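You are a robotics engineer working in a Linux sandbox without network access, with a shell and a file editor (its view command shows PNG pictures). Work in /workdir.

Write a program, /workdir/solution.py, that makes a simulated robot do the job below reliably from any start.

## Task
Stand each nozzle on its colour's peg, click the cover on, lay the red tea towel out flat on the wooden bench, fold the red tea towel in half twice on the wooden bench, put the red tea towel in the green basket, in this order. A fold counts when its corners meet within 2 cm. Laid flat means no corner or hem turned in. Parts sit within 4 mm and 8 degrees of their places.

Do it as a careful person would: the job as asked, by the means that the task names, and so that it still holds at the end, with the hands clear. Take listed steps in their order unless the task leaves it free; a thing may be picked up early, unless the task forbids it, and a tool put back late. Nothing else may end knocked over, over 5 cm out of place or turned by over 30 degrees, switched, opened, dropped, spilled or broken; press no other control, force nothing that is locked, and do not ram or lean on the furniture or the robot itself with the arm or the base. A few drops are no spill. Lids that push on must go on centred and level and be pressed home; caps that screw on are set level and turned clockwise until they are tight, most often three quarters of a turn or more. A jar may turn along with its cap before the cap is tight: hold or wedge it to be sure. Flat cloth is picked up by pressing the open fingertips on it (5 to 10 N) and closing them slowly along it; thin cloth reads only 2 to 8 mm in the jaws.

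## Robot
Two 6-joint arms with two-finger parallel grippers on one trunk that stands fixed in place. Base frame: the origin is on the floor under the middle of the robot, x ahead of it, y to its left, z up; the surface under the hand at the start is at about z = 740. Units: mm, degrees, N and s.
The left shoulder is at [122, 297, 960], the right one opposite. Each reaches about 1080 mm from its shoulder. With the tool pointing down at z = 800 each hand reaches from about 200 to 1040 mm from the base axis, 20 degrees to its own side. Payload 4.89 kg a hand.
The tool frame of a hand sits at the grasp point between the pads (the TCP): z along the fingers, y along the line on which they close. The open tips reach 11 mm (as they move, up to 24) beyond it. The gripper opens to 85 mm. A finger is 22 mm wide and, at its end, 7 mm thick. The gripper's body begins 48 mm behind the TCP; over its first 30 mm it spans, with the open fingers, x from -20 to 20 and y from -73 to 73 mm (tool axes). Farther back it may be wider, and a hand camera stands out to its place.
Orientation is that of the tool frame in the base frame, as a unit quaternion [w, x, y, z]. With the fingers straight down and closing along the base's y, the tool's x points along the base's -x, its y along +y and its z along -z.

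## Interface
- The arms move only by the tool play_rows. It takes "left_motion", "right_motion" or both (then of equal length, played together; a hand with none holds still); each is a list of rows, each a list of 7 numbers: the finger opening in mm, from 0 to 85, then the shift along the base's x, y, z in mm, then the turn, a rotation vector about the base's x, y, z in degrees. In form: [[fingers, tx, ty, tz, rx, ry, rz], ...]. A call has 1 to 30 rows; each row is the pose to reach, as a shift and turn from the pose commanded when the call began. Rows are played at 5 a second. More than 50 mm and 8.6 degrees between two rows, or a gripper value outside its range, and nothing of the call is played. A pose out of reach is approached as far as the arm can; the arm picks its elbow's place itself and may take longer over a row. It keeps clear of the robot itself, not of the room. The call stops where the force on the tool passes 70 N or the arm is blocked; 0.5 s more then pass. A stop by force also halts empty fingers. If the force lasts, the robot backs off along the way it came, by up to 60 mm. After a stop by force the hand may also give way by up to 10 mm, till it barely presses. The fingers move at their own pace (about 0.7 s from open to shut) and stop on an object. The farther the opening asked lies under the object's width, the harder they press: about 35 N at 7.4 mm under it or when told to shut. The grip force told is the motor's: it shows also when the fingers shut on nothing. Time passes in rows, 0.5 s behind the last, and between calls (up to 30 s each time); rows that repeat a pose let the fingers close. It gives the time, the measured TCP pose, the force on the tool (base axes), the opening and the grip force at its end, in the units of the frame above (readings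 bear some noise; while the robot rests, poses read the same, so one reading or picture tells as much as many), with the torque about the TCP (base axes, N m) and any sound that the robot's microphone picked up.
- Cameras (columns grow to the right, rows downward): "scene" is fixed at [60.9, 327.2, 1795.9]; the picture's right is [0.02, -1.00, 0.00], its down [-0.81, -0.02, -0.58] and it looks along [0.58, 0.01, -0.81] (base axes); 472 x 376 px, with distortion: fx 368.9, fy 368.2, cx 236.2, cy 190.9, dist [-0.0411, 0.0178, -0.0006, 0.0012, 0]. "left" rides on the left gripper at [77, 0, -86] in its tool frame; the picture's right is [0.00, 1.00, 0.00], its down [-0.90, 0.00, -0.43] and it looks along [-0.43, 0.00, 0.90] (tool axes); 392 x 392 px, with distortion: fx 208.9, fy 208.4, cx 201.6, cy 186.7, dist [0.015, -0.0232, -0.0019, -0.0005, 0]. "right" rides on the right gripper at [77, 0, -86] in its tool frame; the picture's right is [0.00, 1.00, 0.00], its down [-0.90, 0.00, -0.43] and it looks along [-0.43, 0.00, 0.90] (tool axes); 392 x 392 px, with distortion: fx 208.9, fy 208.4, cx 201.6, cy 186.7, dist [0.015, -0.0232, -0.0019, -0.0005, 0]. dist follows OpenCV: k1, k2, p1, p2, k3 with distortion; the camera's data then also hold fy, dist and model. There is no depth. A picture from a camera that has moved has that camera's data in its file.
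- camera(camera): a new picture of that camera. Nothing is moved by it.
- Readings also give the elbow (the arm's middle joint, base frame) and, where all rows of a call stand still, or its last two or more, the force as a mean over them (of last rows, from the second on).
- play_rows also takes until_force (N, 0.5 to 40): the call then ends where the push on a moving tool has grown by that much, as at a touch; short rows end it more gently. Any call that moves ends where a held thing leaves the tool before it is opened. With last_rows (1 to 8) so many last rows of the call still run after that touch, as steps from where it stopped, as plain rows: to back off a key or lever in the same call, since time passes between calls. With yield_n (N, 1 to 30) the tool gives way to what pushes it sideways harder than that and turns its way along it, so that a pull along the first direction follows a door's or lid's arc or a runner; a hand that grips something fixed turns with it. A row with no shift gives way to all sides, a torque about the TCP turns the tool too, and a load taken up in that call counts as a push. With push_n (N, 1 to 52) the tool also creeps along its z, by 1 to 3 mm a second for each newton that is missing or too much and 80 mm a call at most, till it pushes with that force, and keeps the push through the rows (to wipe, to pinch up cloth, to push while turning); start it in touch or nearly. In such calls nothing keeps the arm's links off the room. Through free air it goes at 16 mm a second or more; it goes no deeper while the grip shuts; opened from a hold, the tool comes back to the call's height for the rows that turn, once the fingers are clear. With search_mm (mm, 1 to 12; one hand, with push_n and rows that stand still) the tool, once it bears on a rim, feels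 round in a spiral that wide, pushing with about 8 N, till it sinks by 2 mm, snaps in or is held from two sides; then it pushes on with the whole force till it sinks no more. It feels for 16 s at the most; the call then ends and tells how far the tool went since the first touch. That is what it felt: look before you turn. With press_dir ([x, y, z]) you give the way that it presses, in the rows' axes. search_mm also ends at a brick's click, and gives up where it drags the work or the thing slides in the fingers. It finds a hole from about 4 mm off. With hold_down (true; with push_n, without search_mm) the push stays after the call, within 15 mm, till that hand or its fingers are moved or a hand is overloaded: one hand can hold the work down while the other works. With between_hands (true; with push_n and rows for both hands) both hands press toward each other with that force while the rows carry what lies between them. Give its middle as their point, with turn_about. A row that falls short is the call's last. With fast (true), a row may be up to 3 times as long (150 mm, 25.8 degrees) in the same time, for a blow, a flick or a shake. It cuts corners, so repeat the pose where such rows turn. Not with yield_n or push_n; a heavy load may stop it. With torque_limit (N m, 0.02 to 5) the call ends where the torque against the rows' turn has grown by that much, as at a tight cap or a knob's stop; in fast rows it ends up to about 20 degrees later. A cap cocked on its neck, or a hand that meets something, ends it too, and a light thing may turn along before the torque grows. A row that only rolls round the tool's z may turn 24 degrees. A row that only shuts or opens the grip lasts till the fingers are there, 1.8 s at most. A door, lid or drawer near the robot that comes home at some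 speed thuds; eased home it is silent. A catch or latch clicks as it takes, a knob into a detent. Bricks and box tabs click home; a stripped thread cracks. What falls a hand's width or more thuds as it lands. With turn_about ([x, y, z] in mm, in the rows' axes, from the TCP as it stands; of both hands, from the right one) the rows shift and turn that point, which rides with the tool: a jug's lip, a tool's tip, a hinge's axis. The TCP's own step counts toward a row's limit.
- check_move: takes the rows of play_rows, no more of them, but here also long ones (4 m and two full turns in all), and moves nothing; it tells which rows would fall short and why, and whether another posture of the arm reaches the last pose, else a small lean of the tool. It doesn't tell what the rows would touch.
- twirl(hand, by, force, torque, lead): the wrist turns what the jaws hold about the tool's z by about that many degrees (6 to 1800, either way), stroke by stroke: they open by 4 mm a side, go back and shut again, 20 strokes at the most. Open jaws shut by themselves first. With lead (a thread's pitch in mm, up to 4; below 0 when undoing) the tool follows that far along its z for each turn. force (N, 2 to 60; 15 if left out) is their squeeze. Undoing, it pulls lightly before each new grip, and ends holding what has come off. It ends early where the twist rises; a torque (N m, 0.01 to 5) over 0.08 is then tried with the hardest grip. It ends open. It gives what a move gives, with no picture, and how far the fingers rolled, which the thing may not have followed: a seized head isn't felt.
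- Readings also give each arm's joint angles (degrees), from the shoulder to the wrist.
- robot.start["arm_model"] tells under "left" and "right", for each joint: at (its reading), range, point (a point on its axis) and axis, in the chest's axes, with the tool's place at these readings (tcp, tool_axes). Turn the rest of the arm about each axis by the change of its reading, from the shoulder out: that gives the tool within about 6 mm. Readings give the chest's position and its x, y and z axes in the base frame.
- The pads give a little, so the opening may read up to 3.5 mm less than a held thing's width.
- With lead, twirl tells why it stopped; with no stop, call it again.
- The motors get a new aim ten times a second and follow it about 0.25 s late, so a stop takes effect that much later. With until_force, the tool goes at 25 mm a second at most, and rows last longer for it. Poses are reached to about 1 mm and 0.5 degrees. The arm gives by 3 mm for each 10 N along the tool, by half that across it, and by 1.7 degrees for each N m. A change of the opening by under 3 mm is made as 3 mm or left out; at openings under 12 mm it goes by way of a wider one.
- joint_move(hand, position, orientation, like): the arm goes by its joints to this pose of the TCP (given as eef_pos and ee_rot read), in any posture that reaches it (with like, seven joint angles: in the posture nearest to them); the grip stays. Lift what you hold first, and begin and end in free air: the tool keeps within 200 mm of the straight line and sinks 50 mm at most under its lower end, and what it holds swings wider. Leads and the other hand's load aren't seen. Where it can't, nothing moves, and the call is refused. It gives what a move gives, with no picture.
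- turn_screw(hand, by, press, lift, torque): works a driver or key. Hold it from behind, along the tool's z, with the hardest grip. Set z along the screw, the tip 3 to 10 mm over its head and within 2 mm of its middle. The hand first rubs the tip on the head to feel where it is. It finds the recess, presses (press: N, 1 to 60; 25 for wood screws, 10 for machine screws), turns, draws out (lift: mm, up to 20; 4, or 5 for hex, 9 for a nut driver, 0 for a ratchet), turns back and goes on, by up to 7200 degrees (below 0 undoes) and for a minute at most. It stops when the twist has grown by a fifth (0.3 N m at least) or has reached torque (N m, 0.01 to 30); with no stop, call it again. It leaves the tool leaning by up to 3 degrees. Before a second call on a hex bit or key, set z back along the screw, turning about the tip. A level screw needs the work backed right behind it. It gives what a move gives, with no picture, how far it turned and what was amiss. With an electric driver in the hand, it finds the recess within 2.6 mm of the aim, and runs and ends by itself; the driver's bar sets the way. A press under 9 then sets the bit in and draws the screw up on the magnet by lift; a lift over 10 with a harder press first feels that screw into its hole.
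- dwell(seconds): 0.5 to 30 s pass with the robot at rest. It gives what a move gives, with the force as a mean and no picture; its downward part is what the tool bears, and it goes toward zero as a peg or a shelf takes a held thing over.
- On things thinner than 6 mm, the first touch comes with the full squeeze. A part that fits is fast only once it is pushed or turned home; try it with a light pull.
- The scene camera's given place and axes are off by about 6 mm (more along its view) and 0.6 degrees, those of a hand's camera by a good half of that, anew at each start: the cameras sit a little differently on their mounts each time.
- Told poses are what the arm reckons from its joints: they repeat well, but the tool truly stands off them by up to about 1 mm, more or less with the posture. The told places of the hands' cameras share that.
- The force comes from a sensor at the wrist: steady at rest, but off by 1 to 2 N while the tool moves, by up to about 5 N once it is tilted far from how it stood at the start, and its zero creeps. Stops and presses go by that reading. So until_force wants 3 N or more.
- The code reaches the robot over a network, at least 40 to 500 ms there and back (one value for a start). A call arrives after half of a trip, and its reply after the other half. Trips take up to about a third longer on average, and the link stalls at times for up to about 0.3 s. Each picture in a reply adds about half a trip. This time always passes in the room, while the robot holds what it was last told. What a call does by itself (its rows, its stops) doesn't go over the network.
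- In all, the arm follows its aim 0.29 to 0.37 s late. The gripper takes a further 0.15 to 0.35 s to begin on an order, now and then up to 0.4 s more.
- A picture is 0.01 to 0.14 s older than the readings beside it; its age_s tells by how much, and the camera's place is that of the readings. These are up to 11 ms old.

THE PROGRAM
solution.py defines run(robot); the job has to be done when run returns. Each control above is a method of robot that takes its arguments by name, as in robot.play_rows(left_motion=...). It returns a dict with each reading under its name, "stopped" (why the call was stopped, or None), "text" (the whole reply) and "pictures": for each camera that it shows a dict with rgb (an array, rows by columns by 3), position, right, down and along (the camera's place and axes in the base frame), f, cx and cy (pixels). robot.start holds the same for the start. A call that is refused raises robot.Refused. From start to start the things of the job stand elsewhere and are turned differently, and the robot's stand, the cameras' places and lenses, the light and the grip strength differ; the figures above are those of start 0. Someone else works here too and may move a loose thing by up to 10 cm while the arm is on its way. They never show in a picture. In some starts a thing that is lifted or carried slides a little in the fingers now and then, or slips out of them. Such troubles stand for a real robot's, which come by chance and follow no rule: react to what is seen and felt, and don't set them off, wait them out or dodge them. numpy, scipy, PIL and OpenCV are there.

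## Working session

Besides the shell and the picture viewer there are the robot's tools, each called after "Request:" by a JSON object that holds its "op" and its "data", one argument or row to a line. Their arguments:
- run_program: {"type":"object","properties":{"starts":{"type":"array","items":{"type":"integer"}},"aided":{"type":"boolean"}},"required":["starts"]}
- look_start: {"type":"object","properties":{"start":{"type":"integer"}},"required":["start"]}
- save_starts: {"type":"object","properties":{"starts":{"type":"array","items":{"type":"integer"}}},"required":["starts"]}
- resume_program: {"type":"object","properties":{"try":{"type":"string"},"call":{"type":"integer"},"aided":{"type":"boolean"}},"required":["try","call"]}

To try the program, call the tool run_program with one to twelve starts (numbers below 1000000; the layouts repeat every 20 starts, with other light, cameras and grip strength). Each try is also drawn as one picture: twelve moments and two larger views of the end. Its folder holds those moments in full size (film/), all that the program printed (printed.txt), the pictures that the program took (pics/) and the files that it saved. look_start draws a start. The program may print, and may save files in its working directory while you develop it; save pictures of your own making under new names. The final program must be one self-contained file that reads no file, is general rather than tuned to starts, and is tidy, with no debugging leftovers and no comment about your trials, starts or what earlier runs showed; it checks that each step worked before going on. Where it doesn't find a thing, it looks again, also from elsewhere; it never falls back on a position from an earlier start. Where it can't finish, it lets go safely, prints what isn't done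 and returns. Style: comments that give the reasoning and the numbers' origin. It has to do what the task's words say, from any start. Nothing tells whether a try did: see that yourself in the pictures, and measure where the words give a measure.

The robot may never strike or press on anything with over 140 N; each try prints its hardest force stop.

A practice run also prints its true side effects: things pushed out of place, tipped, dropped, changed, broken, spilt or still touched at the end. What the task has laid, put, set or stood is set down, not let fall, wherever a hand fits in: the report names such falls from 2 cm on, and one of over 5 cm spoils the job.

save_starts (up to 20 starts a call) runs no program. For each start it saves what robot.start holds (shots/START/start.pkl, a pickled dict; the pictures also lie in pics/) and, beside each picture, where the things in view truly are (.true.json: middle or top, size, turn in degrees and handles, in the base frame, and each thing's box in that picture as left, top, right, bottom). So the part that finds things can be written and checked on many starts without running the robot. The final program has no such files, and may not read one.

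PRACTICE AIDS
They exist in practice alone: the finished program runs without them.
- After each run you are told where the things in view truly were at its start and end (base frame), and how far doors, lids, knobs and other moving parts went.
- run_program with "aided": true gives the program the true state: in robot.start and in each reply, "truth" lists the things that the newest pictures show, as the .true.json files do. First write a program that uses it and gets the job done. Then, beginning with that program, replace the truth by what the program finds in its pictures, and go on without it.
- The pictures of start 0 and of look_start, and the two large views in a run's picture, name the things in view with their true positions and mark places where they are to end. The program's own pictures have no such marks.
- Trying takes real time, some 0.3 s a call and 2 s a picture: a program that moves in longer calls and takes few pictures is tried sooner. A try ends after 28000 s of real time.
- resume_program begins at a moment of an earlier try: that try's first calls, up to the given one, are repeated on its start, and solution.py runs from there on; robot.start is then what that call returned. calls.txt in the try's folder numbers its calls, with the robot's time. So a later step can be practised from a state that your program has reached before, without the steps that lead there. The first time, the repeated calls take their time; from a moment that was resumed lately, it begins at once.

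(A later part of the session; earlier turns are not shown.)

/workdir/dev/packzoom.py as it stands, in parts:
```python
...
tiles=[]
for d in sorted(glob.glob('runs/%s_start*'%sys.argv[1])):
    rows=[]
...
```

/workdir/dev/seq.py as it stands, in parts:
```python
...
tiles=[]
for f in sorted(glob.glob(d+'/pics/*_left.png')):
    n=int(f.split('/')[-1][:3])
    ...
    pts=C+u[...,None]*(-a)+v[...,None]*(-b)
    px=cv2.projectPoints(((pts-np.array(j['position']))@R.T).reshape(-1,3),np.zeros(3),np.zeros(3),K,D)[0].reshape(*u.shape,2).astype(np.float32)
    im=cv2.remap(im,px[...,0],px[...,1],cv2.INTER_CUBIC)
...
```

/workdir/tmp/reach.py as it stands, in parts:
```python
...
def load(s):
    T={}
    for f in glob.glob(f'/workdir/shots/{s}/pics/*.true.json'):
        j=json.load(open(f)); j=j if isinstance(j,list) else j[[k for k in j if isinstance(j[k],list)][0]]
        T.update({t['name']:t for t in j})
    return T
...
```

View /tmp/a.jpg

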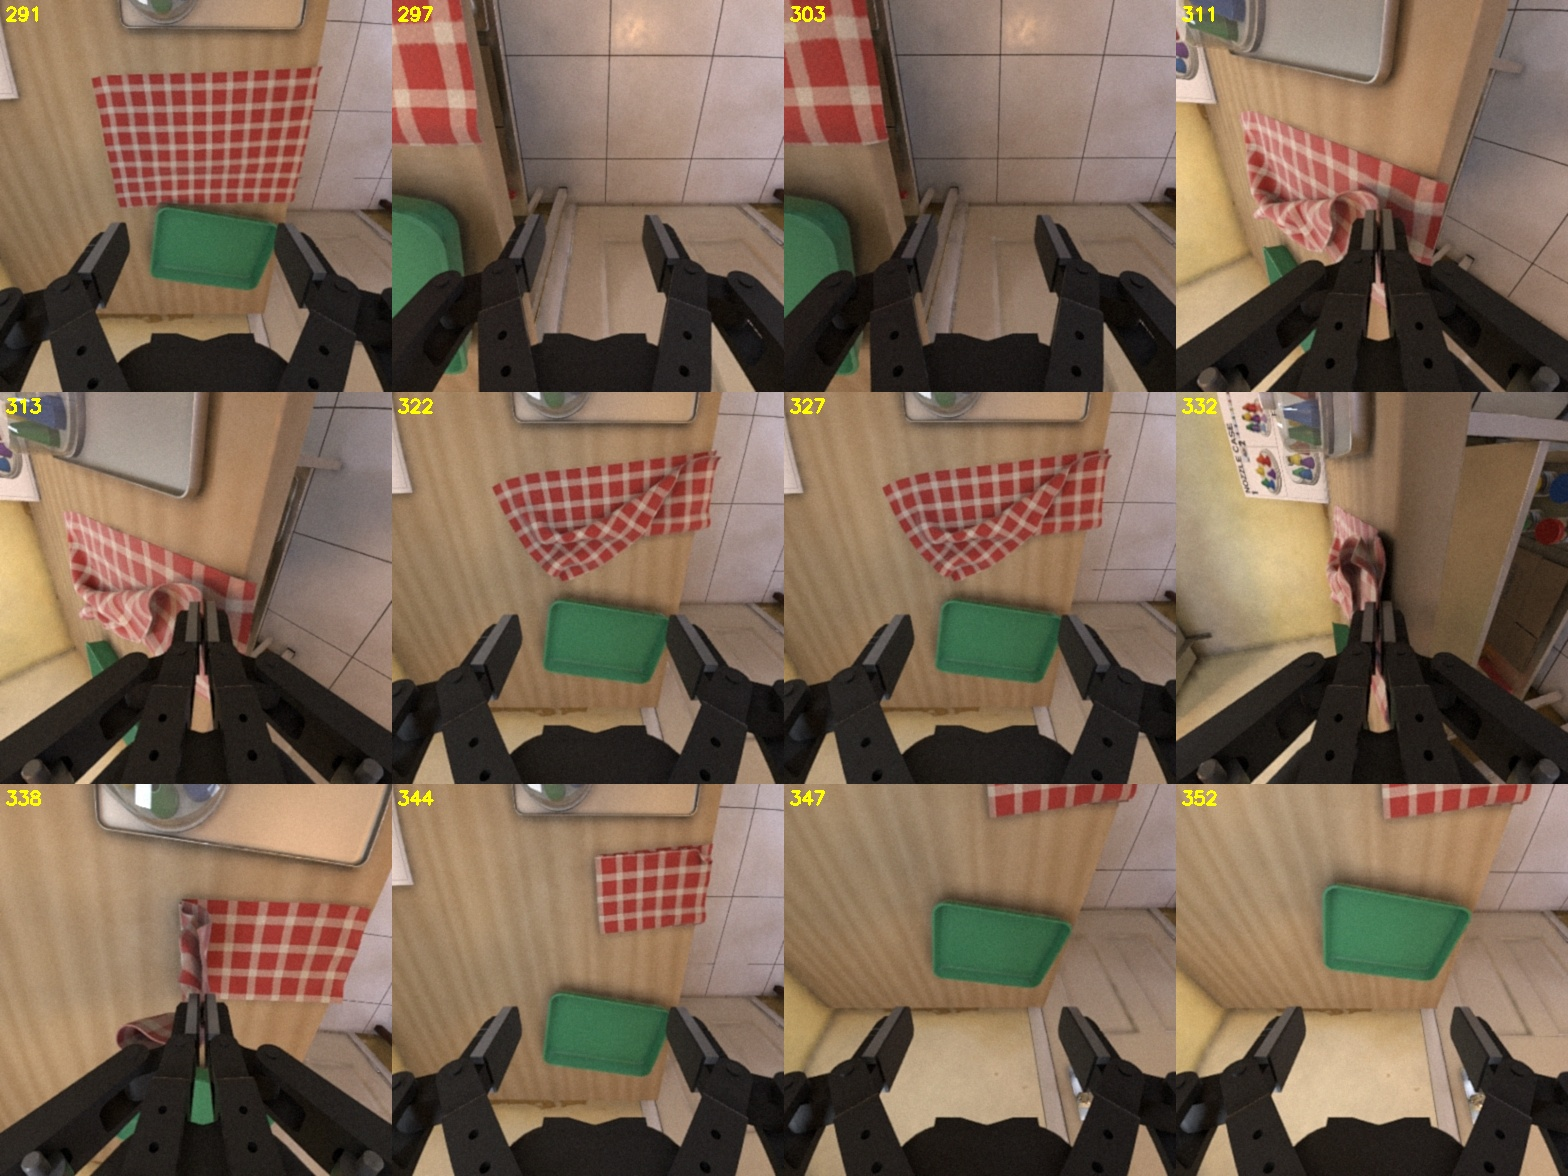

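```bash
cd /workdir && cat > dev/inhand.py <<'EOF'
"inhand.py RUN: the pictures while the doubled hem is held (at the edge, at the top of the arch)"
import sys,glob,json,cv2,numpy as np
A=[];B=[];Cc=[]
for d in sorted(glob.glob('runs/%s_start*'%sys.argv[1])):
    fs=sorted(glob.glob(d+'/pics/*_left.png')); js=[json.load(open(f[:-4]+'.json')) for f in fs]; js=[j.get('camera',j) for j in js]
    low=[i for i,j in enumerate(js) if j['position'][2]<800 and i>20]
    if not low: continue
    i=low[-1]
    for L,k,box in ((A,i,(130,100,260,240)),(B,i+1,(120,80,260,230)),(Cc,i-1,(240,20,370,160))):
        im=cv2.imread(fs[k]); x0,y0,x1,y1=box; im=cv2.resize(im[y0:y1,x0:x1],(280,300),interpolation=cv2.INTER_CUBIC)
        cv2.putText(im,d.split('start')[-1]+' #'+fs[k].split('/')[-1][:3],(5,20),0,0.6,(0,255,255),2); L.append(im)
rows=[]
for L in (Cc,A,B):
    while len(L)%6: L.append(L[0]*0)
    rows+=[np.hstack(L[i:i+6]) for i in range(0,len(L),6)]
cv2.imwrite('/tmp/a.jpg',np.vstack(rows))
EOF
python3 dev/inhand.py 164
```

```text
(no output)
```

View /tmp/a.jpg

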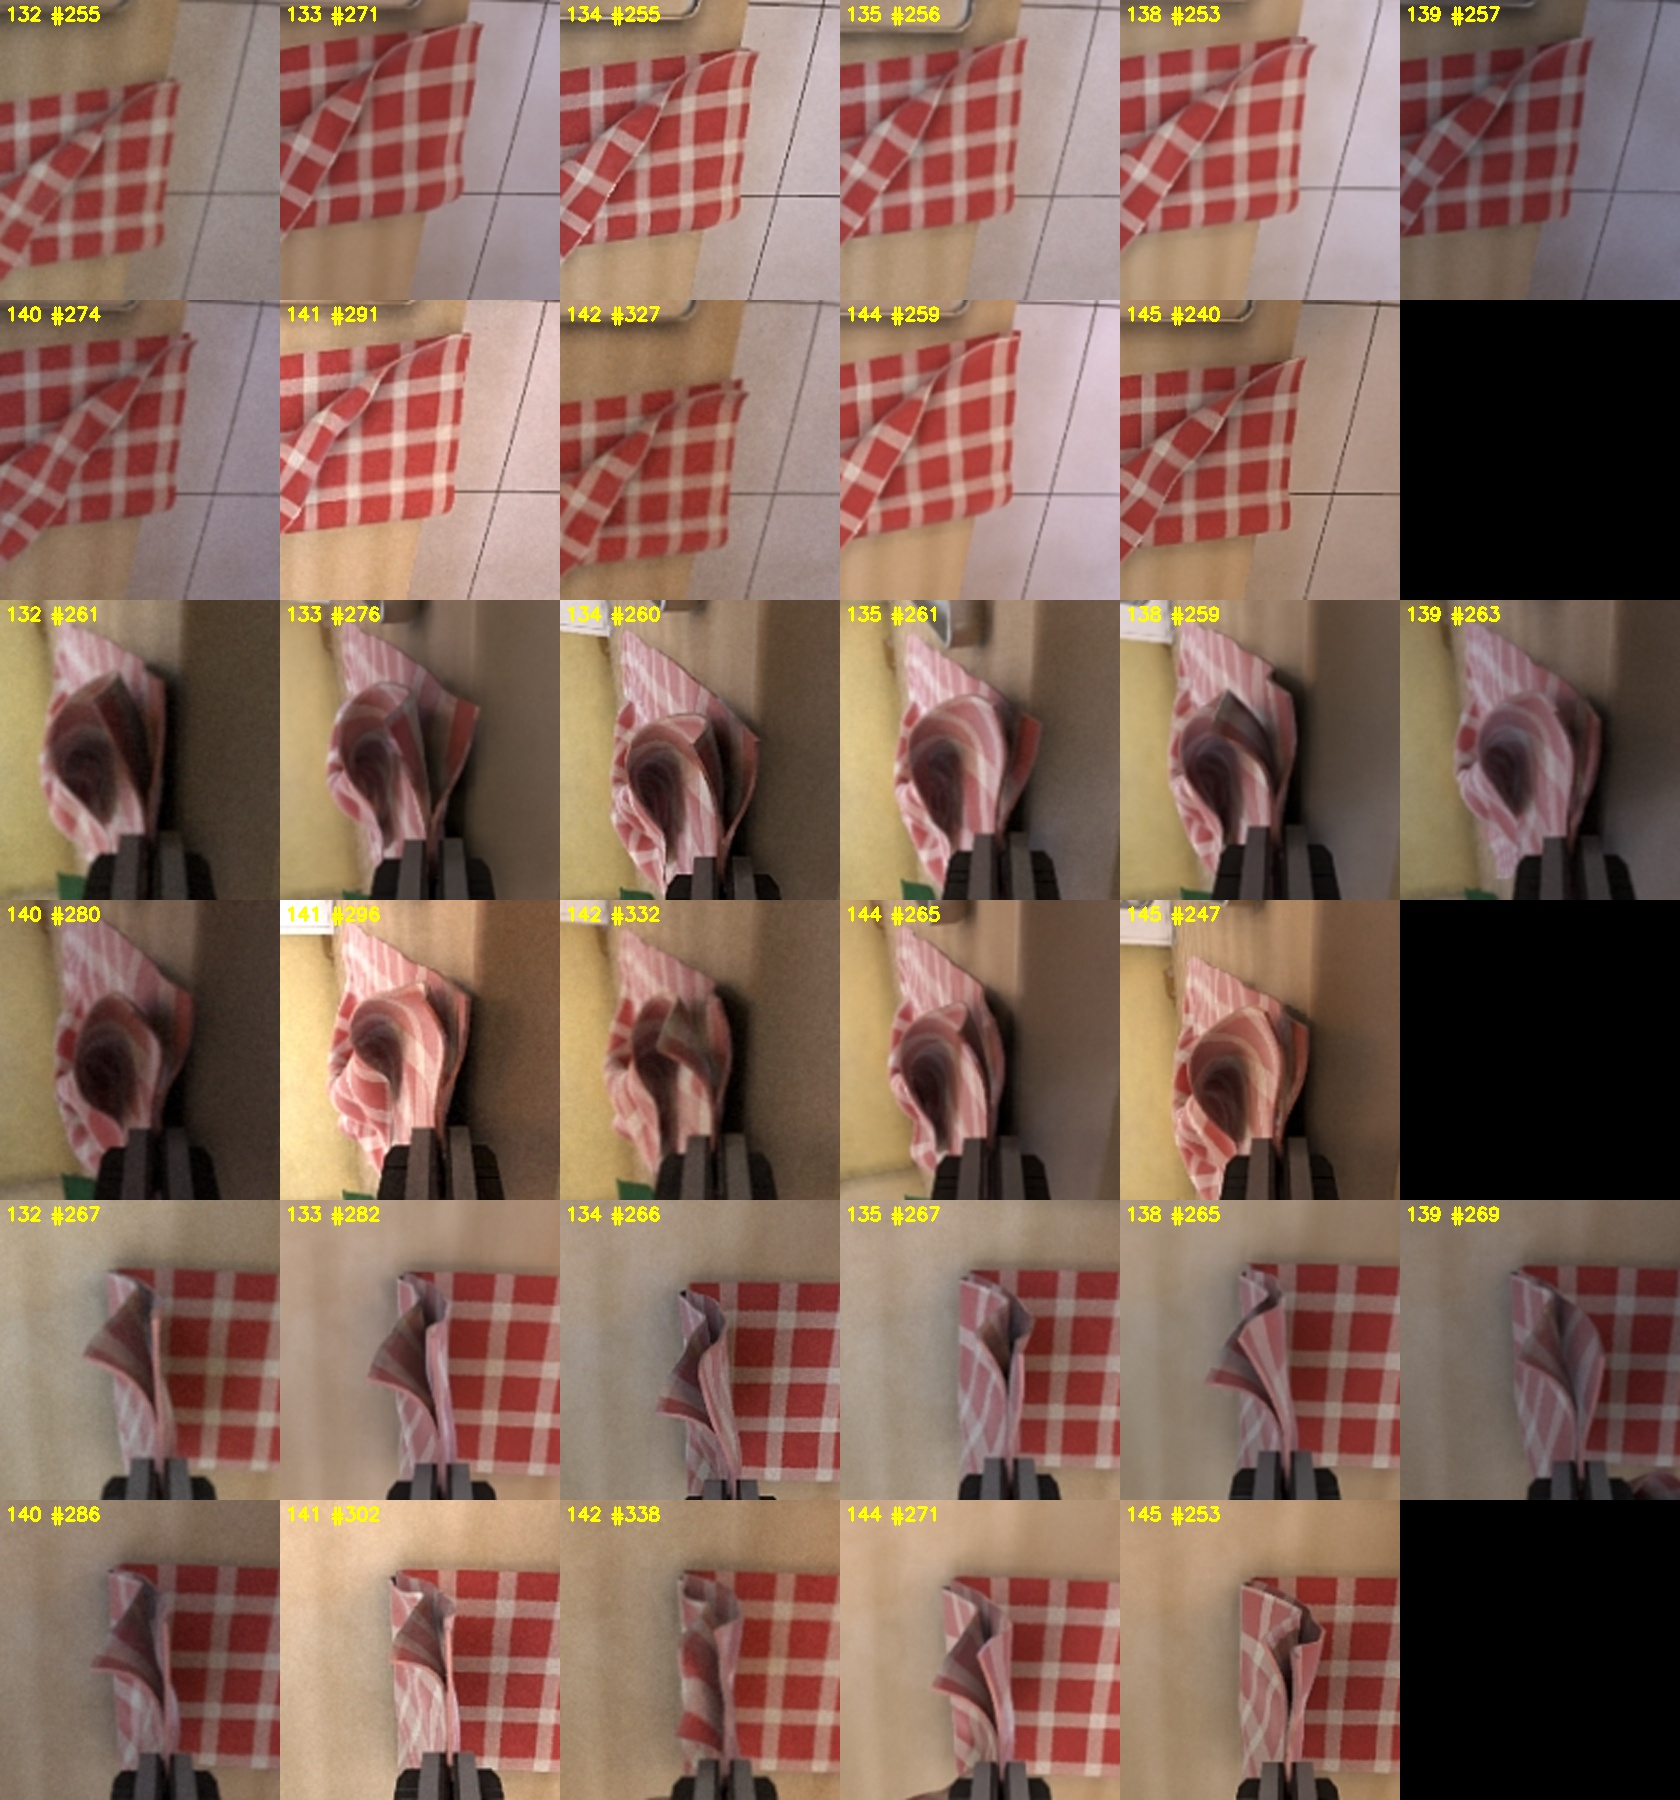

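```bash
cd /workdir && cat dev/mk.sh; echo ---; cat dev/t8.py; echo ---; cat dev/base.py | head -120; echo ---; cat dev/g29.py; echo ---; cat src/p6_run.py; grep -n camera runs/164_start143/calls.txt | sed -n 18,34p | tr '\n' ';'; ls runs/164_start143/pics | grep png | tr '\n' ' '
```

```text
cd /workdir; cat src/p*.py dev/hook.py ${1:+dev/$1.py} > solution.py; python3 -m py_compile solution.py
---
@guarded
def run(robot):
    arm = Arm(robot, "left")
    park(Arm(robot, "right"))
    case = find_case(arm); calibrate(arm, case); case = find_case(arm, case.centre)
    bench = Bench(arm, case)
    bench.make_room()
    fold_twice(bench, lay_flat(bench))
---
import numpy as np, cv2, pickle, time
from scipy.spatial.transform import Rotation as Ro
np.set_printoptions(precision=1, suppress=True, linewidth=160)
DOWN = np.diag([-1., 1., -1.])
def rot(axis, deg):
    a = np.asarray(axis, float)
    return Ro.from_rotvec(a / np.linalg.norm(a) * np.radians(deg)).as_matrix()
def down(yaw, tilt=0):
    "tilt>0 leans the fingers forward along the yaw direction"
    return rot([0,0,1], yaw) @ rot([0,1,0], -tilt) @ DOWN
def qmat(q): return Ro.from_quat([q[1], q[2], q[3], q[0]]).as_matrix()
class Arm:
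    def __init__(s, robot, hand='left'):
        s.r = robot; s.h = hand; s.note(robot.start); s.sync(); s.grip = min(85, s.gap); s.n = 0
    def note(s, rep):
        s.rep = rep; h = s.h
        s.pos = np.array(rep[h+'_eef_pos'], float); s.rot = qmat(rep[h+'_ee_rot'])
        s.force = np.array(rep[h+'_force']); s.gap = rep[h+'_finger_gap']
    def sync(s): s.p = s.pos.copy(); s.R = s.rot.copy()
    def rows(s, poses, **kw):
        rep = None
        for i in range(0, len(poses), 30):
            ch = poses[i:i+30]
            rows = [[float(g), *map(float, p - s.p), *map(float, Ro.from_matrix(R @ s.R.T).as_rotvec(degrees=True))] for g, p, R in ch]
            rep = s.r.play_rows(**{s.h+'_motion': rows}, **kw)
            s.note(rep); s.grip, s.p, s.R = ch[-1]
            if rep['stopped'] or 'push_n' in kw:
                s.sync()
                if rep['stopped']: print('STOP', rep['stopped']); break
        return rep
    def line(s, p0, R0, p, R, g, step=40, turn=8):
        v = Ro.from_matrix(R @ R0.T).as_rotvec()
        n = max(1, int(np.ceil(max(np.linalg.norm(p - p0) / step, np.degrees(np.linalg.norm(v)) / turn))))
        return [(g, p0 + (p - p0) * k / n, Ro.from_rotvec(v * k / n).as_matrix() @ R0) for k in range(1, n + 1)]
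    def go(s, p=None, R=None, g=None, step=40, hold=0, **kw):
        p = s.p if p is None else np.array(p, float); R = s.R if R is None else R; g = s.grip if g is None else g
        return s.rows(s.line(s.p, s.R, p, R, g, step) + [(g, p, R)] * hold, **kw)
    def path(s, pts, step=40, hold=0, **kw):
        out = []; p0, R0 = s.p, s.R
        for q in pts:
            p, R = (np.array(q[0], float), q[1]) if len(q) == 2 else (np.array(q, float), R0)
            out += s.line(p0, R0, p, R, s.grip, step); p0, R0 = p, R
        return s.rows(out + [out[-1]] * hold, **kw)
    def st(s, tag=''):
        print(tag, 't', s.rep['clock'], 'pos', s.pos, 'err', s.pos - s.p, 'F', s.force, 'gap', s.gap, s.rep[s.h+'_gripper_force'], 'q', s.rep[s.h+'_joint angles'])
    def pic(s, name, cam=None):
        rep = s.r.camera(camera=cam or s.h)
        c = rep['pictures'][cam or s.h]
        pickle.dump(rep, open(f'{name}.pkl', 'wb'))
        return rep
def truth(rep):
    t = rep.get('truth')
    return {x['name']: x for x in (t['things'] if isinstance(t, dict) else t)} if t else {}
def tw(rep):
    t = truth(rep).get('red tea towel')
    if t:
        print('   TOWEL', t['own_corners'], t['lies_open'], t['top_z'], {k:v for k,v in t.items() if k not in ('own_corners','lies_open','top_z','name','centre','corners')})
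        return np.array(t['own_corners'])
def quat(R):
    q = Ro.from_matrix(R).as_quat(); return [float(q[3]), *map(float, q[:3])]
def aim(z, xhint):
    z = np.array(z, float); z /= np.linalg.norm(z); x = np.array(xhint, float); x -= z * (x @ z); x /= np.linalg.norm(x)
    return np.column_stack([x, np.cross(z, x), z])
BASE = np.array([60., 420.])
S2 = np.sqrt(.5)
class Bench:
    def __init__(s, rep):
        s.c = np.array(truth(rep)['wooden bench']['top'][:2])
    def xy(s, a, b): return s.c + np.array([a + b, a - b]) * S2
    def ab(s, p):
        d = np.asarray(p)[..., :2] - s.c
        return np.stack([d[..., 0] + d[..., 1], d[..., 0] - d[..., 1]], -1) * S2
def radial(p):
    d = np.asarray(p)[:2] - BASE; r = np.linalg.norm(d)
    return r, np.degrees(np.arctan2(d[1], d[0]) + np.arcsin(133 / r))
def need_tilt(p):
    r, _ = radial(p)
    return float(np.interp(r, [870, 920, 970, 1010, 1040], [0, 12, 24, 35, 50]))
def wrap(a, m=360): return (a + m / 2) % m - m / 2
def ori(p, yaw):
    t = need_tilt(p); _, az = radial(p)
    return down(az, t) if t > 0 else down(yaw)
TIP = 24.
def tcp(xy, h, R):
    "TCP such that the lowest edge of the shut tips is h over the bench at xy"
    return np.array([xy[0], xy[1], 740 + h + 11 * abs(R[2, 0])]) - TIP * R[:, 2]
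def pinch(a, xy, R, g=30, f=7, h0=45):
    a.path([(np.r_[a.p[:2], max(a.p[2], 830)], a.R), (tcp(xy, 80, R), R)])
    a.go(tcp(xy, h0, R), g=g)
    a.go(tcp(xy, 12, R), step=15)
    a.go(a.p - [0, 0, 25], step=5, until_force=5)
    a.rows([(gg, a.p, a.R) for gg in [g, g, *np.arange(g - 5, 0, -5), 0, 0, 0, 0]], push_n=f, press_dir=[0, 0, -1])
    a.st('pinch')
def look(a, xy, name, h=290):
    r, az = radial(xy)
    u = (np.asarray(xy) - BASE) / r
    c = BASE + u * min(r + 20, 850)
    a.path([(np.r_[a.p[:2], max(a.p[2], 830)], a.R), (np.r_[c, 740 + h], down(az, -10))])
    return tw(a.pic(name))

def watch(b, B):
    "put the right hand where its camera sees the towel from the side"
    p = np.r_[B.xy(-330, 20), 960]; t = np.r_[B.xy(-30, -170), 900]
    b.go(np.r_[b.p[:2], 1080]); b.go(np.r_[p[:2], 1080], aim(t - p, [0, 0, 1])); b.go(p); b.st('right')
def unit(v): v = np.array(v, float); return v / np.linalg.norm(v)
def ang(u): return np.degrees(np.arctan2(u[1], u[0]))
def report(B, c):
    print('   AB', B.ab(c).round().tolist(), 'z', c[:, 2], 'sides', np.linalg.norm(c - np.roll(c, -1, 0), axis=1))
def release(a, g=30):
    a.go(g=g, hold=2); a.go(a.p + [0, 0, 60], g=85)
def drag(a, p, q, yaw, h=15, g=30, step=25):
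    R = ori(p, yaw); pinch(a, p, R, g=g); R2 = ori(q, yaw)
    a.path([(tcp(p, h, R), R), (tcp(q, h, R2), R2), (tcp(q, 3, R2), R2)], step=step)
    release(a, g)
def perp(v): return np.array([-v[1], v[0]])
---
def descent(bench, start, goal, inward, v):
    fall = fold_path(start, goal + 15 * inward, 177, 22)[6:] + [(goal, 17, 1)]
    out = []
    for spot, height, share in fall:
        side = v.get('S', 0) * np.interp(height, [17, 22, v.get('H', 150), 177], [0, 0.05, 1, 1])
        fwd = v.get('F', 0) * np.interp(height, [22, 100, 177], [0, 1, 0])
        roll = v.get('R', 0) * np.interp(height, [17, 22, 48, 120, 177], [0, 0.15, 1, 1, 0])
        skew = v.get('K', 0) * side / v.get('S', 1)
        out.append(bench.tips(spot - left_of(inward) * side - fwd * inward, height, (np.interp(height, [17, 22, 48, 177], [25, (25 + v['P']) / 2, v['P'], 90]) if 'P' in v else np.interp(share, [0.5, 0.95], [90, 25])), 90 - heading(inward), skew, roll))
    return out
def crop(zone, tag):
    rep = _ARM[0].robot.camera(camera='scene'); _T.update({t['name']: t for t in rep['truth']}); spread_now(zone, tag); p = rep['pictures']['scene']; v = View(p, np.zeros(6))
    a, b = np.meshgrid(np.arange(60, -170, -0.7), np.arange(260, -50, -0.7))
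    pts = at(zone.to_base(np.stack([a, b], -1)), 748); w = v.pixels(pts).astype(np.float32)
    o = cv2.remap(p['rgb'][:, :, ::-1].copy(), w[..., 0], w[..., 1], cv2.INTER_CUBIC)
    cv2.putText(o, tag, (3, 18), 0, 0.55, (0, 255, 255), 2); cv2.imwrite('c%02d.jpg' % _N[0], o); _N[0] += 1

@guarded
def run(robot):
    bench, V = resumed(robot); arm = bench.arm; arm.asked_gap = 0; depth = V['depth']
    start = np.array([bench.zone.tray + 125, LENGTH - depth + 5]); top = (arm.commanded.copy(), arm.axes.copy())
    strip = Towel(Plan(arm.look(), bench.zone))
    foot, inward = strip.side(-1, 45, 150)
    lying = strip.outline[strip.outline[:, 1] < 100]
    across, reach = (lying - foot) @ -left_of(inward), (lying - foot) @ inward
    width, end = np.median(across[across > 100]), np.median(reach[(abs(across - HOLD) < 25) & (reach < 80)])
    goal = foot + inward * (end + depth - 12) - left_of(inward) * (width / 2 - 71 + HOLD)
    for k, v in enumerate(V['list']):
        poses = descent(bench, start, goal, inward, v)
        if v.get('T'):
            mid = (start + goal) / 2
            arm.go(bench.tips(mid - v['T'] * left_of(inward), v.get('TH', 165), 90, 90 - heading(inward), v.get('TK', 0)), step=25, rest=3)
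            im = arm.look().rgb[60:360, 85:315, ::-1]; cv2.imwrite('c%02d.jpg' % _N[0], cv2.resize(im, (329, 443))); _N[0] += 1
        if v.get('fast'):
            arm.play([(0, *poses[i]) for i in v['fast']] + [(0, *poses[-1])] * 3, fast=True)
        else:
            arm.go(*poses, step=v.get('step', 25), rest=2)
        crop(bench.zone, str(v)[1:-1].replace("'", '').replace(' ', ''))
        if k < len(V['list']) - 1:
            arm.go(*descent(bench, start, goal, inward, {})[-2::-2], top, step=35, rest=2)
---


# ------------------------------------------------------------------------------------------------------ the job

def leave(arm, bench):
    """Set down whatever the hand still holds, and lift it clear."""
    if arm.asked_gap < 30 and arm.gap > CLOTH_GAP:
        arm.go((arm.commanded + 25 * UP, None), step=10)
        if bench and bench.zone.to_local(arm.position)[1] < 60:
            # Let go in front of the bench, the towel would fall to the floor.
            height = max(arm.position[2] - BENCH, 150)
            arm.go((at(arm.position[:2], BENCH + height), None), bench.tips((0, 200), height, 45), step=20)
        arm.move((at(arm.position[:2], BENCH + 15), None), step=5, rest=0, until_force=4)
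        arm.grip(min(arm.gap + 14, 85))
        arm.go((arm.commanded - 40 * arm.axes[:, 2], None), step=15)
    arm.go((at(arm.position[:2], max(arm.position[2], CLEAR + 80)), None))


def run(robot):
    arm, bench = Arm(robot, "left"), None
    done = {"nozzles": False, "cover": False, "laying flat": False, "folding": False, "basket": False}
    try:
        park(Arm(robot, "right"))
        case, cover = stand_nozzles(arm)
        done["nozzles"] = True
        case = click_cover(arm, case, cover)
        done["cover"] = True
        bench = Bench(arm, case)
        bench.make_room()
        towel = lay_flat(bench)
        done["laying flat"] = True
        done["folding"] = fold_twice(bench, towel)
        done["folding"] &= put_in_basket(bench)
        done["basket"] = True
    except (Failed, robot.Refused) as problem:
        print("Stopped:", problem)
        trace("FAILED", problem)
    for tidy_up in (lambda: leave(arm, bench), lambda: bench and return_basket(bench)):
        try:
            tidy_up()
        except (Failed, robot.Refused) as problem:
            print("Could not tidy up:", problem)
    print("Done." if all(done.values()) else "Not done: " + ", ".join(step for step in done if not done[step]))
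    trace("TODO", [step for step in done if not done[step]])
77:77 131.9 s camera;84:84 143.3 s camera;90:90 154.6 s camera;97:97 167.6 s camera;99:99 169.9 s camera;108:108 189.8 s camera;117:117 207.0 s camera;119:119 209.8 s camera;121:121 211.8 s camera;123:123 214.9 s camera;125:125 216.9 s camera;127:127 218.9 s camera;134:134 236.6 s camera;141:141 259.2 s camera;146:146 272.9 s camera;151:151 285.4 s camera;156:156 298.3 s camera;000_left.png 000_right.png 000_scene.png 003_left.png 006_left.png 008_left.png 011_left.png 013_left.png 016_left.png 018_left.png 021_left.png 023_left.png 031_left.png 040_left.png 047_left.png 057_left.png 064_left.png 073_left.png 081_left.png 089_left.png 097_left.png 105_left.png 112_left.png 121_left.png 123_left.png 134_left.png 144_left.png 147_left.png 149_left.png 151_left.png 153_left.png 155_left.png 164_left.png 172_left.png 178_left.png 184_left.png 190_left.png 195_left.png 203_left.png 211_left.png 217_left.png 222_left.png 228_left.png 233_left.png 241_left.png 248_left.png 256_left.png 261_left.png 267_left.png 272_left.png 278_left.png 285_left.png 292_left.png 300_left.png 305_left.png 310_left.png 316_left.png 321_left.png 329_left.png 335_left.png 343_left.png 348_left.png 353_left.png 359_left.png 364_left.png 
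```

```bash
cd /workdir && sed -n 60,239p src/p0_head.py
```

```text
def turned(axis, degrees):
    return Rotation.from_rotvec(unit(axis) * degrees, degrees=True).as_matrix()


def downward(yaw, lean=0.0):
    """Fingers down, closing across the heading `yaw`, with the camera behind; `lean` tips them along it."""
    return turned(UP, yaw) @ turned([0, 1, 0], -lean) @ np.diag([-1.0, 1.0, -1.0])


def sideways(yaw, pitch, skew=0.0, roll=0.0):
    """A hand whose jaws lie in the plane of a cloth that runs away along `yaw` and `pitch` degrees downward.

    `skew` turns the fingers to the left within that plane.  The camera is on the right, or with a roll of -180
    on the left.
    """
    across = at(direction(yaw + 90), 0)
    return turned(across, pitch) @ turned(UP, skew) @ turned(across, -90) @ downward(yaw + 90) @ turned(UP, roll)


def tip_reach(gap):
    """How far the fingertips lie beyond the TCP: they swing on 57 mm links, from 11 mm open to 24 mm shut."""
    return np.sqrt(57.0 ** 2 - (gap / 2 - 6) ** 2) - 33.0


# --------------------------------------------------------------------------------------------------------- arm

class Arm:
    """One arm, moved by absolute poses."""

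    def __init__(self, robot, hand):
        self.robot, self.hand = robot, hand
        self.axis = np.array(robot.start["arm_model"][hand]["point"][0][:2])
        self.mount = np.zeros(6)      # shift and turn of the camera off its told place, in its own axes
        self.asked_gap = 85.0
        self._read(robot.start)

    def _read(self, reply):
        self.reply = reply
        self.position = np.array(reply[self.hand + "_eef_pos"], float)
        w, x, y, z = reply[self.hand + "_ee_rot"]
        self.axes = Rotation.from_quat([x, y, z, w]).as_matrix()
        self.force = np.array(reply[self.hand + "_force"], float)
        self.gap = reply[self.hand + "_finger_gap"]
        # Rows count from the commanded pose, which under load lies beyond the measured one by the arm's give:
        # 0.3 mm/N along the tool and half that across.  Readings under 2.5 N may be the sensor's drift.
        self.commanded = self.position.copy()
        if np.linalg.norm(self.force) > 2.5:
            self.commanded -= self.axes @ (self.axes.T @ self.force * [0.15, 0.15, 0.3])

    def _motion(self, poses):
        return {self.hand + "_motion": [[float(gap), *map(float, position - self.commanded),
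                                         *map(float, Rotation.from_matrix(axes @ self.axes.T).as_rotvec(degrees=True))]
                                        for gap, position, axes in poses]}

    def can_go(self, *waypoints):
        """Whether the robot finds these poses within its reach and clear of its own body."""
        reply = self.robot.check_move(**self._motion([(self.asked_gap, *pose) for pose in waypoints]))
        return "fall short" not in reply["text"]

    def play(self, poses, **options):
        """Play (gap, position, axes) rows.  Returns why the call was stopped, or None."""
        for first in range(0, len(poses), 30):
            part = poses[first:first + 30]
            self._read(self.robot.play_rows(**self._motion(part), **options))
            self.asked_gap = part[-1][0]
            if self.reply["stopped"]:
                return self.reply["stopped"]
            # A row that is out of reach ends a call without a word.
            if not options and distance(self.position, part[-1][1]) > 20:
                return "a place was out of reach"
        return None

    def move(self, *waypoints, gap=None, step=45.0, rest=1, **options):
        """Go through (position, axes) waypoints on straight lines; axes of None keep the orientation."""
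        gap = self.asked_gap if gap is None else gap
        position, axes, poses = self.commanded, self.axes, []
        for goal, goal_axes in waypoints:
            goal, goal_axes = np.asarray(goal, float), axes if goal_axes is None else goal_axes
            turn = Rotation.from_matrix(goal_axes @ axes.T).as_rotvec(degrees=True)
            # A row may take 50 mm and 8.6 degrees.
            count = max(1, int(np.ceil(max(distance(goal, position) / step, np.linalg.norm(turn) / 7.5))))
            poses += [(gap, position + (goal - position) * share,
                       Rotation.from_rotvec(turn * share, degrees=True).as_matrix() @ axes)
                      for share in np.arange(1, count + 1) / count]
            position, axes = goal, goal_axes
        return self.play(poses + [(gap, position, axes)] * rest, **options)

    def go(self, *waypoints, **options):
        """Move through free air.  Returns False if what the hand held has slipped out, which ends the move."""
        stopped = self.move(*waypoints, **options)
        if stopped and "left the tool" not in stopped:
            raise Failed(f"the arm was stopped on its way ({stopped})")
        return not stopped

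    def travel(self, goal, axes, height, gap=None):
        """Rise to `height`, cross over and come down on the goal."""
        start, goal = self.commanded, np.asarray(goal, float)
        route = [(at(start[:2], height), None)] if start[2] < height - 3 else []
        # The wrist cannot turn through the heading that points back at the arm's base, so a long turn is split.
        before = wrap(heading(self.axes[:, 1]) - 90 - self.outward(start))
        after = wrap(heading(axes[:, 1]) - 90 - self.outward(goal))
        over = at(goal[:2], max(height, goal[2]))
        if abs(after - before) > 140:
            middle = (at(start[:2], max(height, start[2])) + over) / 2
            route.append((middle, downward(self.outward(middle) + (before + after) / 2)))
        route.append((over, axes))
        if goal[2] < height - 0.5:
            route.append((goal, axes))
        if not self.go(*route, gap=gap):
            self.go(*route[-2:], gap=gap)

    def grip(self, gap):
        """Set the fingers and return the opening they come to."""
        self.play([(gap, self.commanded, self.axes)] * 3)
        return self.gap

    def outward(self, xy):
        """Heading of the arm's plane when the hand is at xy; the wrist stands 133 mm to the side of that plane."""
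        offset = np.asarray(xy)[:2] - self.axis
        return heading(offset) + np.degrees(np.arcsin(min(133 / np.linalg.norm(offset), 1)))

    def reaches(self, position, axes):
        """Whether the pose can be reached with the elbow still a little bent; the lengths are the arm model's."""
        wrist = position - 242 * axes[:, 2] - at(self.axis, SHOULDER)
        ahead = at(direction(self.outward(wrist[:2] + self.axis)), 0)
        forearm_end = wrist - 100 * unit(np.cross(axes[:, 2], np.cross(UP, ahead)))
        return np.hypot(forearm_end @ ahead, forearm_end[2]) < 810

    def easy_yaw(self, xy, yaw):
        """Of the two headings that close the fingers on the same line, the one nearer the wrist's middle."""
        return self.outward(xy) + wrap(yaw - self.outward(xy), 180)

    def look(self):
        return View(self.robot.camera(camera=self.hand)["pictures"][self.hand], self.mount)

    def look_down_on(self, xy, z, yaw=None, gap=None, height=860.0):
        """Take a picture with the camera straight above xy and the TCP at the height z."""
        yaw = self.outward(xy) if yaw is None else yaw
        self.travel(at(xy + CAMERA_AHEAD * direction(yaw), z), downward(yaw), min(height, z), gap)
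        return self.look()


# ------------------------------------------------------------------------------------------------------ camera

class View:
    """A picture of a hand camera, with the camera's place corrected by `mount`."""

    def __init__(self, picture, mount):
        self.picture, self.rgb = picture, picture["rgb"]
        told = np.array([picture["right"], picture["down"], picture["along"]], float)
        self.axes = Rotation.from_rotvec(mount[3:], degrees=True).as_matrix() @ told
        self.position = np.array(picture["position"], float) + mount[:3] @ told
        self.lens = np.array([[picture["f"], 0, picture["cx"]], [0, picture["fy"], picture["cy"]], [0, 0, 1]])
        self.distortion = np.array(picture["dist"], float)

    def pixels(self, points):
        local = (np.asarray(points, float) - self.position) @ self.axes.T
        depth = np.maximum(local[..., 2], 1.0)
        x, y = local[..., 0] / depth, local[..., 1] / depth
        k1, k2, p1, p2, k3 = self.distortion
        r2 = np.minimum(x * x + y * y, 2.2)    # beyond the picture's corners the polynomial would fold back
        radial = 1 + r2 * (k1 + r2 * (k2 + r2 * k3))
        u = x * radial + 2 * p1 * x * y + p2 * (r2 + 2 * x * x)
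        v = y * radial + 2 * p2 * x * y + p1 * (r2 + 2 * y * y)
        return np.stack([u, v], axis=-1) * self.lens.diagonal()[:2] + self.lens[:2, 2]

    def on_plane(self, pixel, z):
        x, y = cv2.undistortPoints(np.array([[pixel]], float), self.lens, self.distortion).ravel()
        ray = np.array([x, y, 1.0]) @ self.axes
        return (self.position + ray * (z - self.position[2]) / min(ray[2], -0.05))[:2]

    def sample(self, image, points):
        """Values of an image of this view at a grid of points in the room."""
        where = self.pixels(points).astype(np.float32)
        return cv2.remap(image, where[..., 0], where[..., 1], cv2.INTER_LINEAR)

    def hsv(self):
        return cv2.cvtColor(cv2.GaussianBlur(self.rgb.astype(np.float32) / 255, (0, 0), 0.8), cv2.COLOR_RGB2HSV)
```

```bash
cd /workdir && cat dev/hook.py; echo; cat dev/from.py; ls runs/164_start143
```

```text
np.set_printoptions(precision=1, suppress=True, linewidth=200)
import os, sys, pickle
_ARM = []; _N = [0]; _T = {}; _B = {}
def trace(*a):
    def f(x):
        return ('%.2f' % x) if isinstance(x, float) else x
    print('[%.0f]' % (_ARM[0].reply['clock'] if _ARM else 0), *map(f, a), file=open('trace.txt', 'a'))
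def start_no():
    return int(os.getcwd().split('start')[-1])
_init = Arm.__init__
def _init2(self, robot, hand):
    _init(self, robot, hand)
    if hand == 'left': _ARM[:] = [self]
Arm.__init__ = _init2
def _look2(self):
    rep = self.robot.camera(camera=self.hand)
    _T.clear(); _T.update({t['name']: t for t in rep.get('truth') or []}); _B.update(_T)
    return View(rep['pictures'][self.hand], self.mount)
Arm.look = _look2
def _dump(view, z, o, tag):
    cv2.imwrite('v%02d.jpg' % _N[0], o)
    pickle.dump(dict(picture=view.picture, mount=_ARM[0].mount, zone=(z.origin, z.inward, z.tray), truth=dict(_T), tag=tag), open('v%02d.pkl' % _N[0], 'wb'))
    _N[0] += 1
_tinit = Towel.__init__
def _tinit2(t, plan, **k):
    _tinit(t, plan, **k); z = plan.zone; tag = sys._getframe(2).f_code.co_name[:9]
    o = plan.rgb[:, :, ::-1].copy(); o[plan.cloth & (t.depth < 1.5)] = (0, 255, 0)
    px = lambda q: (int(q[1] - z.FIRST[1]), int(q[0] - z.FIRST[0]))
    txt = '%s %.2f' % (tag, t.share); w = _T.get('red tea towel')
    if w:
        c = z.to_local(w['own_corners'])
        for i, q in enumerate(c):
            cv2.circle(o, px(q), 4, (255, 0, 0), -1); cv2.putText(o, str(i), px(q + [-6, 4]), 0, 0.9, (255, 0, 0), 2)
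        txt += ' T%.2f z%d' % (w['lies_open'], w['top_z'] - 740)
        trace('TOWEL', _N[0], tag, c.round().astype(int).tolist(), [int(q[2] - 740) for q in w['own_corners']], w['lies_open'], int(w['top_z'] - 740), 'seen %.3f %.0f %.0f' % (t.share, t.length, t.width), t.corners.round().astype(int).tolist())
    else:
        trace('TOWEL', _N[0], tag, 'seen %.3f %.0f %.0f' % (t.share, t.length, t.width), t.corners.round().astype(int).tolist())
    o = o[80:620, 20:660].copy(); cv2.putText(o, txt, (28, 525), 0, 1.1, (0, 255, 255), 2)
    _dump(plan.view, z, o, tag)
Towel.__init__ = _tinit2
_binit = Basket.__init__
def _binit2(b, view, z):
    pickle.dump(dict(picture=view.picture, mount=_ARM[0].mount, zone=(z.origin, z.inward, z.tray), truth=dict(_T)), open('b%03d.pkl' % _ARM[0].reply['clock'], 'wb'))
    _binit(b, view, z); w = _T.get('towel basket'); be = _B.get('wooden bench')
    trace('BASKET', b.centre, w and b.centre - z.to_local(w['top']), w and wrap(heading(b.lengthwise @ z.axes) - w['yaw'] - 90, 180), 'zone', be and (z.origin - be['top'][:2]) @ direction(np.array([45., -45.])).T, wrap(z.inward), z.tray)
Basket.__init__ = _binit2
def snap(tag, rgb=None):
    "a hand picture into the v series"
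    v = _ARM[0].look(); o = cv2.resize(v.rgb[30:361, :, ::-1], (640, 540), interpolation=cv2.INTER_CUBIC)
    cv2.putText(o, tag, (28, 525), 0, 1.1, (0, 255, 255), 2); cv2.imwrite('v%02d.jpg' % _N[0], o)
    pickle.dump(dict(picture=v.picture, mount=_ARM[0].mount, truth=dict(_T), tag=tag), open('v%02d.pkl' % _N[0], 'wb')); _N[0] += 1
    return v
def scene_shot(zone, tag, local=(0, 200)):
    rep = _ARM[0].robot.camera(camera='scene'); p = rep['pictures']['scene']; T = {t['name']: t for t in rep.get('truth') or []}
    w = T.get('red tea towel')
    if w: trace('SCENE', tag, np.c_[zone.to_local(w['own_corners']), np.array(w['own_corners'])[:, 2] - 740].round().astype(int).tolist())
    v = View(p, np.zeros(6)); u, w = v.pixels(at(zone.to_base(local), 780)).astype(int)
    o = cv2.resize(p['rgb'][max(w - 72, 0):w + 72, max(u - 85, 0):u + 85, ::-1], (640, 540), interpolation=cv2.INTER_CUBIC)
    cv2.putText(o, tag, (28, 525), 0, 1.1, (0, 255, 255), 2)
    cv2.imwrite('v%02d.jpg' % _N[0], o); _N[0] += 1
P = {}
def spread_now(z, tag, origin=0):
    w = _T.get('red tea towel')
    if not w: return
    c = np.array(w['own_corners'])
    trace('SPREAD', tag, '%.0f %.0f' % (distance(c[:, None, :2], c[:, :2]).max(), distance(c[:, None], c).max()), np.c_[z.to_local(c) - origin, c[:, 2] - 740].round().astype(int).tolist(), w['lies_open'], int(w['top_z'] - 740))
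_move = Arm.move
def _move2(self, *w, **k):
    st = _move(self, *w, **k); goal = np.asarray(w[-1][0], float)
    if not k.get('until_force') and not k.get('push_n') and k.get('rest', 1) and (st or distance(self.position, goal) > 8):
        trace('SHORT', sys._getframe(2).f_code.co_name, st, self.position - goal, self.reply[self.hand + '_joint angles'], self.reply['text'][-200:].replace('\n', ' '))
    return st
Arm.move = _move2
def rel(bench, tag):
    "true corners from the fingertips, in the zone's axes"
    arm = bench.arm; T = {t['name']: t for c in ('left',) for t in arm.robot.camera(camera=c).get('truth') or []}
    w = T.get('red tea towel'); tip = arm.position + 24 * arm.axes[:, 2]
    if w:
        c = np.array(w['own_corners']) - tip; trace('REL', tag, np.c_[c[:, :2] @ bench.zone.axes.T, c[:, 2]].round().astype(int).tolist())


def guarded(f):
    def g(robot):
        try: f(robot)
        except Exception:
            import traceback; trace('CRASH', traceback.format_exc()[-500:].replace('\n', ' | '))
    return g

def true_off(xy, name):
    return name in _T and np.array(_T[name]['centre'][:2]) - xy
def true_now(xy, *names):
    _ARM[0].look(); trace('TRUE', *[true_off(xy, n) for n in names])

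def spread_later(bench, tag, origin):
    bench.basket(); spread_now(bench.zone, tag, origin)

"usage: from.py run scale tag count [starts] : views from the one before the first with this tag"
import sys,glob,cv2,numpy as np,os,pickle
run,scale,tag,n=sys.argv[1],float(sys.argv[2]),sys.argv[3],int(sys.argv[4])
ds=sorted(glob.glob(f'/workdir/runs/{run}_start*'),key=lambda d:int(d.split('start')[-1]))
if len(sys.argv)>5: ds=[d for d in ds if d.split('start')[-1] in sys.argv[5].split(',')]
rows=[]
for d in ds:
    fs=sorted(glob.glob(d+'/v*.jpg'),key=lambda f:int(os.path.basename(f)[1:-4])); k=[i for i,f in enumerate(fs) if os.path.exists(f[:-3]+'pkl') and pickle.load(open(f[:-3]+'pkl','rb'))['tag'].startswith(tag)]
    if not k: continue
    ims=[]
    for f in fs[max(k[0]-1,0):k[0]-1+n]:
        im=cv2.imread(f); cv2.putText(im,d.split('start')[-1]+'/'+os.path.basename(f)[1:-4],(5,34),0,1.2,(255,255,0),3)
        ims.append(cv2.resize(im,None,fx=scale,fy=scale,interpolation=cv2.INTER_AREA))
    rows.append(ims)
h,w=rows[0][0].shape[:2]; M=np.zeros((h*len(rows),w*max(map(len,rows)),3),np.uint8)
for y,r in enumerate(rows):
    for x,i in enumerate(r): M[y*h:y*h+h,x*w:x*w+w]=cv2.resize(i,(w,h))
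cv2.imwrite('/workdir/tmp/a.png',M); print(M.shape)
calls.txt
film
film.png
pics
printed.txt
solution.py
```

```bash
cd /workdir && grep -ln "def resumed" dev/*; grep -h -A22 "def resumed" $(grep -ln "def resumed" dev/* | head -1); cat dev/rs.py | head -40
```

```text
dev/rs.py
def resumed(robot, run=None):
    run = run or json.load(open('/workdir/tmp/queue.json'))['v'][0]['run']
    "a Bench rebuilt from the last plan of an earlier try, and the next variant of the queue"
    arm = Arm(robot, 'left'); fs = sorted(glob.glob('/workdir/runs/%s_start%d/v*.pkl' % (run, start_no())))
    d = [d for d in (pickle.load(open(f, 'rb')) for f in fs) if 'zone' in d][-1]
    arm.mount = d['mount']; bench = Bench.__new__(Bench); bench.arm = arm; bench.zone = Zone(*d['zone'])
    bench.case = np.array([bench.zone.tray - 85, 277.])
    n = int(os.getcwd().split('/')[-1][:3]); q = json.load(open('/workdir/tmp/queue.json'))
    v = q['v'][(n - q['first']) % len(q['v'])]; trace('VARIANT', v)
    return bench, v
import glob, json
def resumed(robot, run=None):
    run = run or json.load(open('/workdir/tmp/queue.json'))['v'][0]['run']
    "a Bench rebuilt from the last plan of an earlier try, and the next variant of the queue"
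    arm = Arm(robot, 'left'); fs = sorted(glob.glob('/workdir/runs/%s_start%d/v*.pkl' % (run, start_no())))
    d = [d for d in (pickle.load(open(f, 'rb')) for f in fs) if 'zone' in d][-1]
    arm.mount = d['mount']; bench = Bench.__new__(Bench); bench.arm = arm; bench.zone = Zone(*d['zone'])
    bench.case = np.array([bench.zone.tray - 85, 277.])
    n = int(os.getcwd().split('/')[-1][:3]); q = json.load(open('/workdir/tmp/queue.json'))
    v = q['v'][(n - q['first']) % len(q['v'])]; trace('VARIANT', v)
    return bench, v
```

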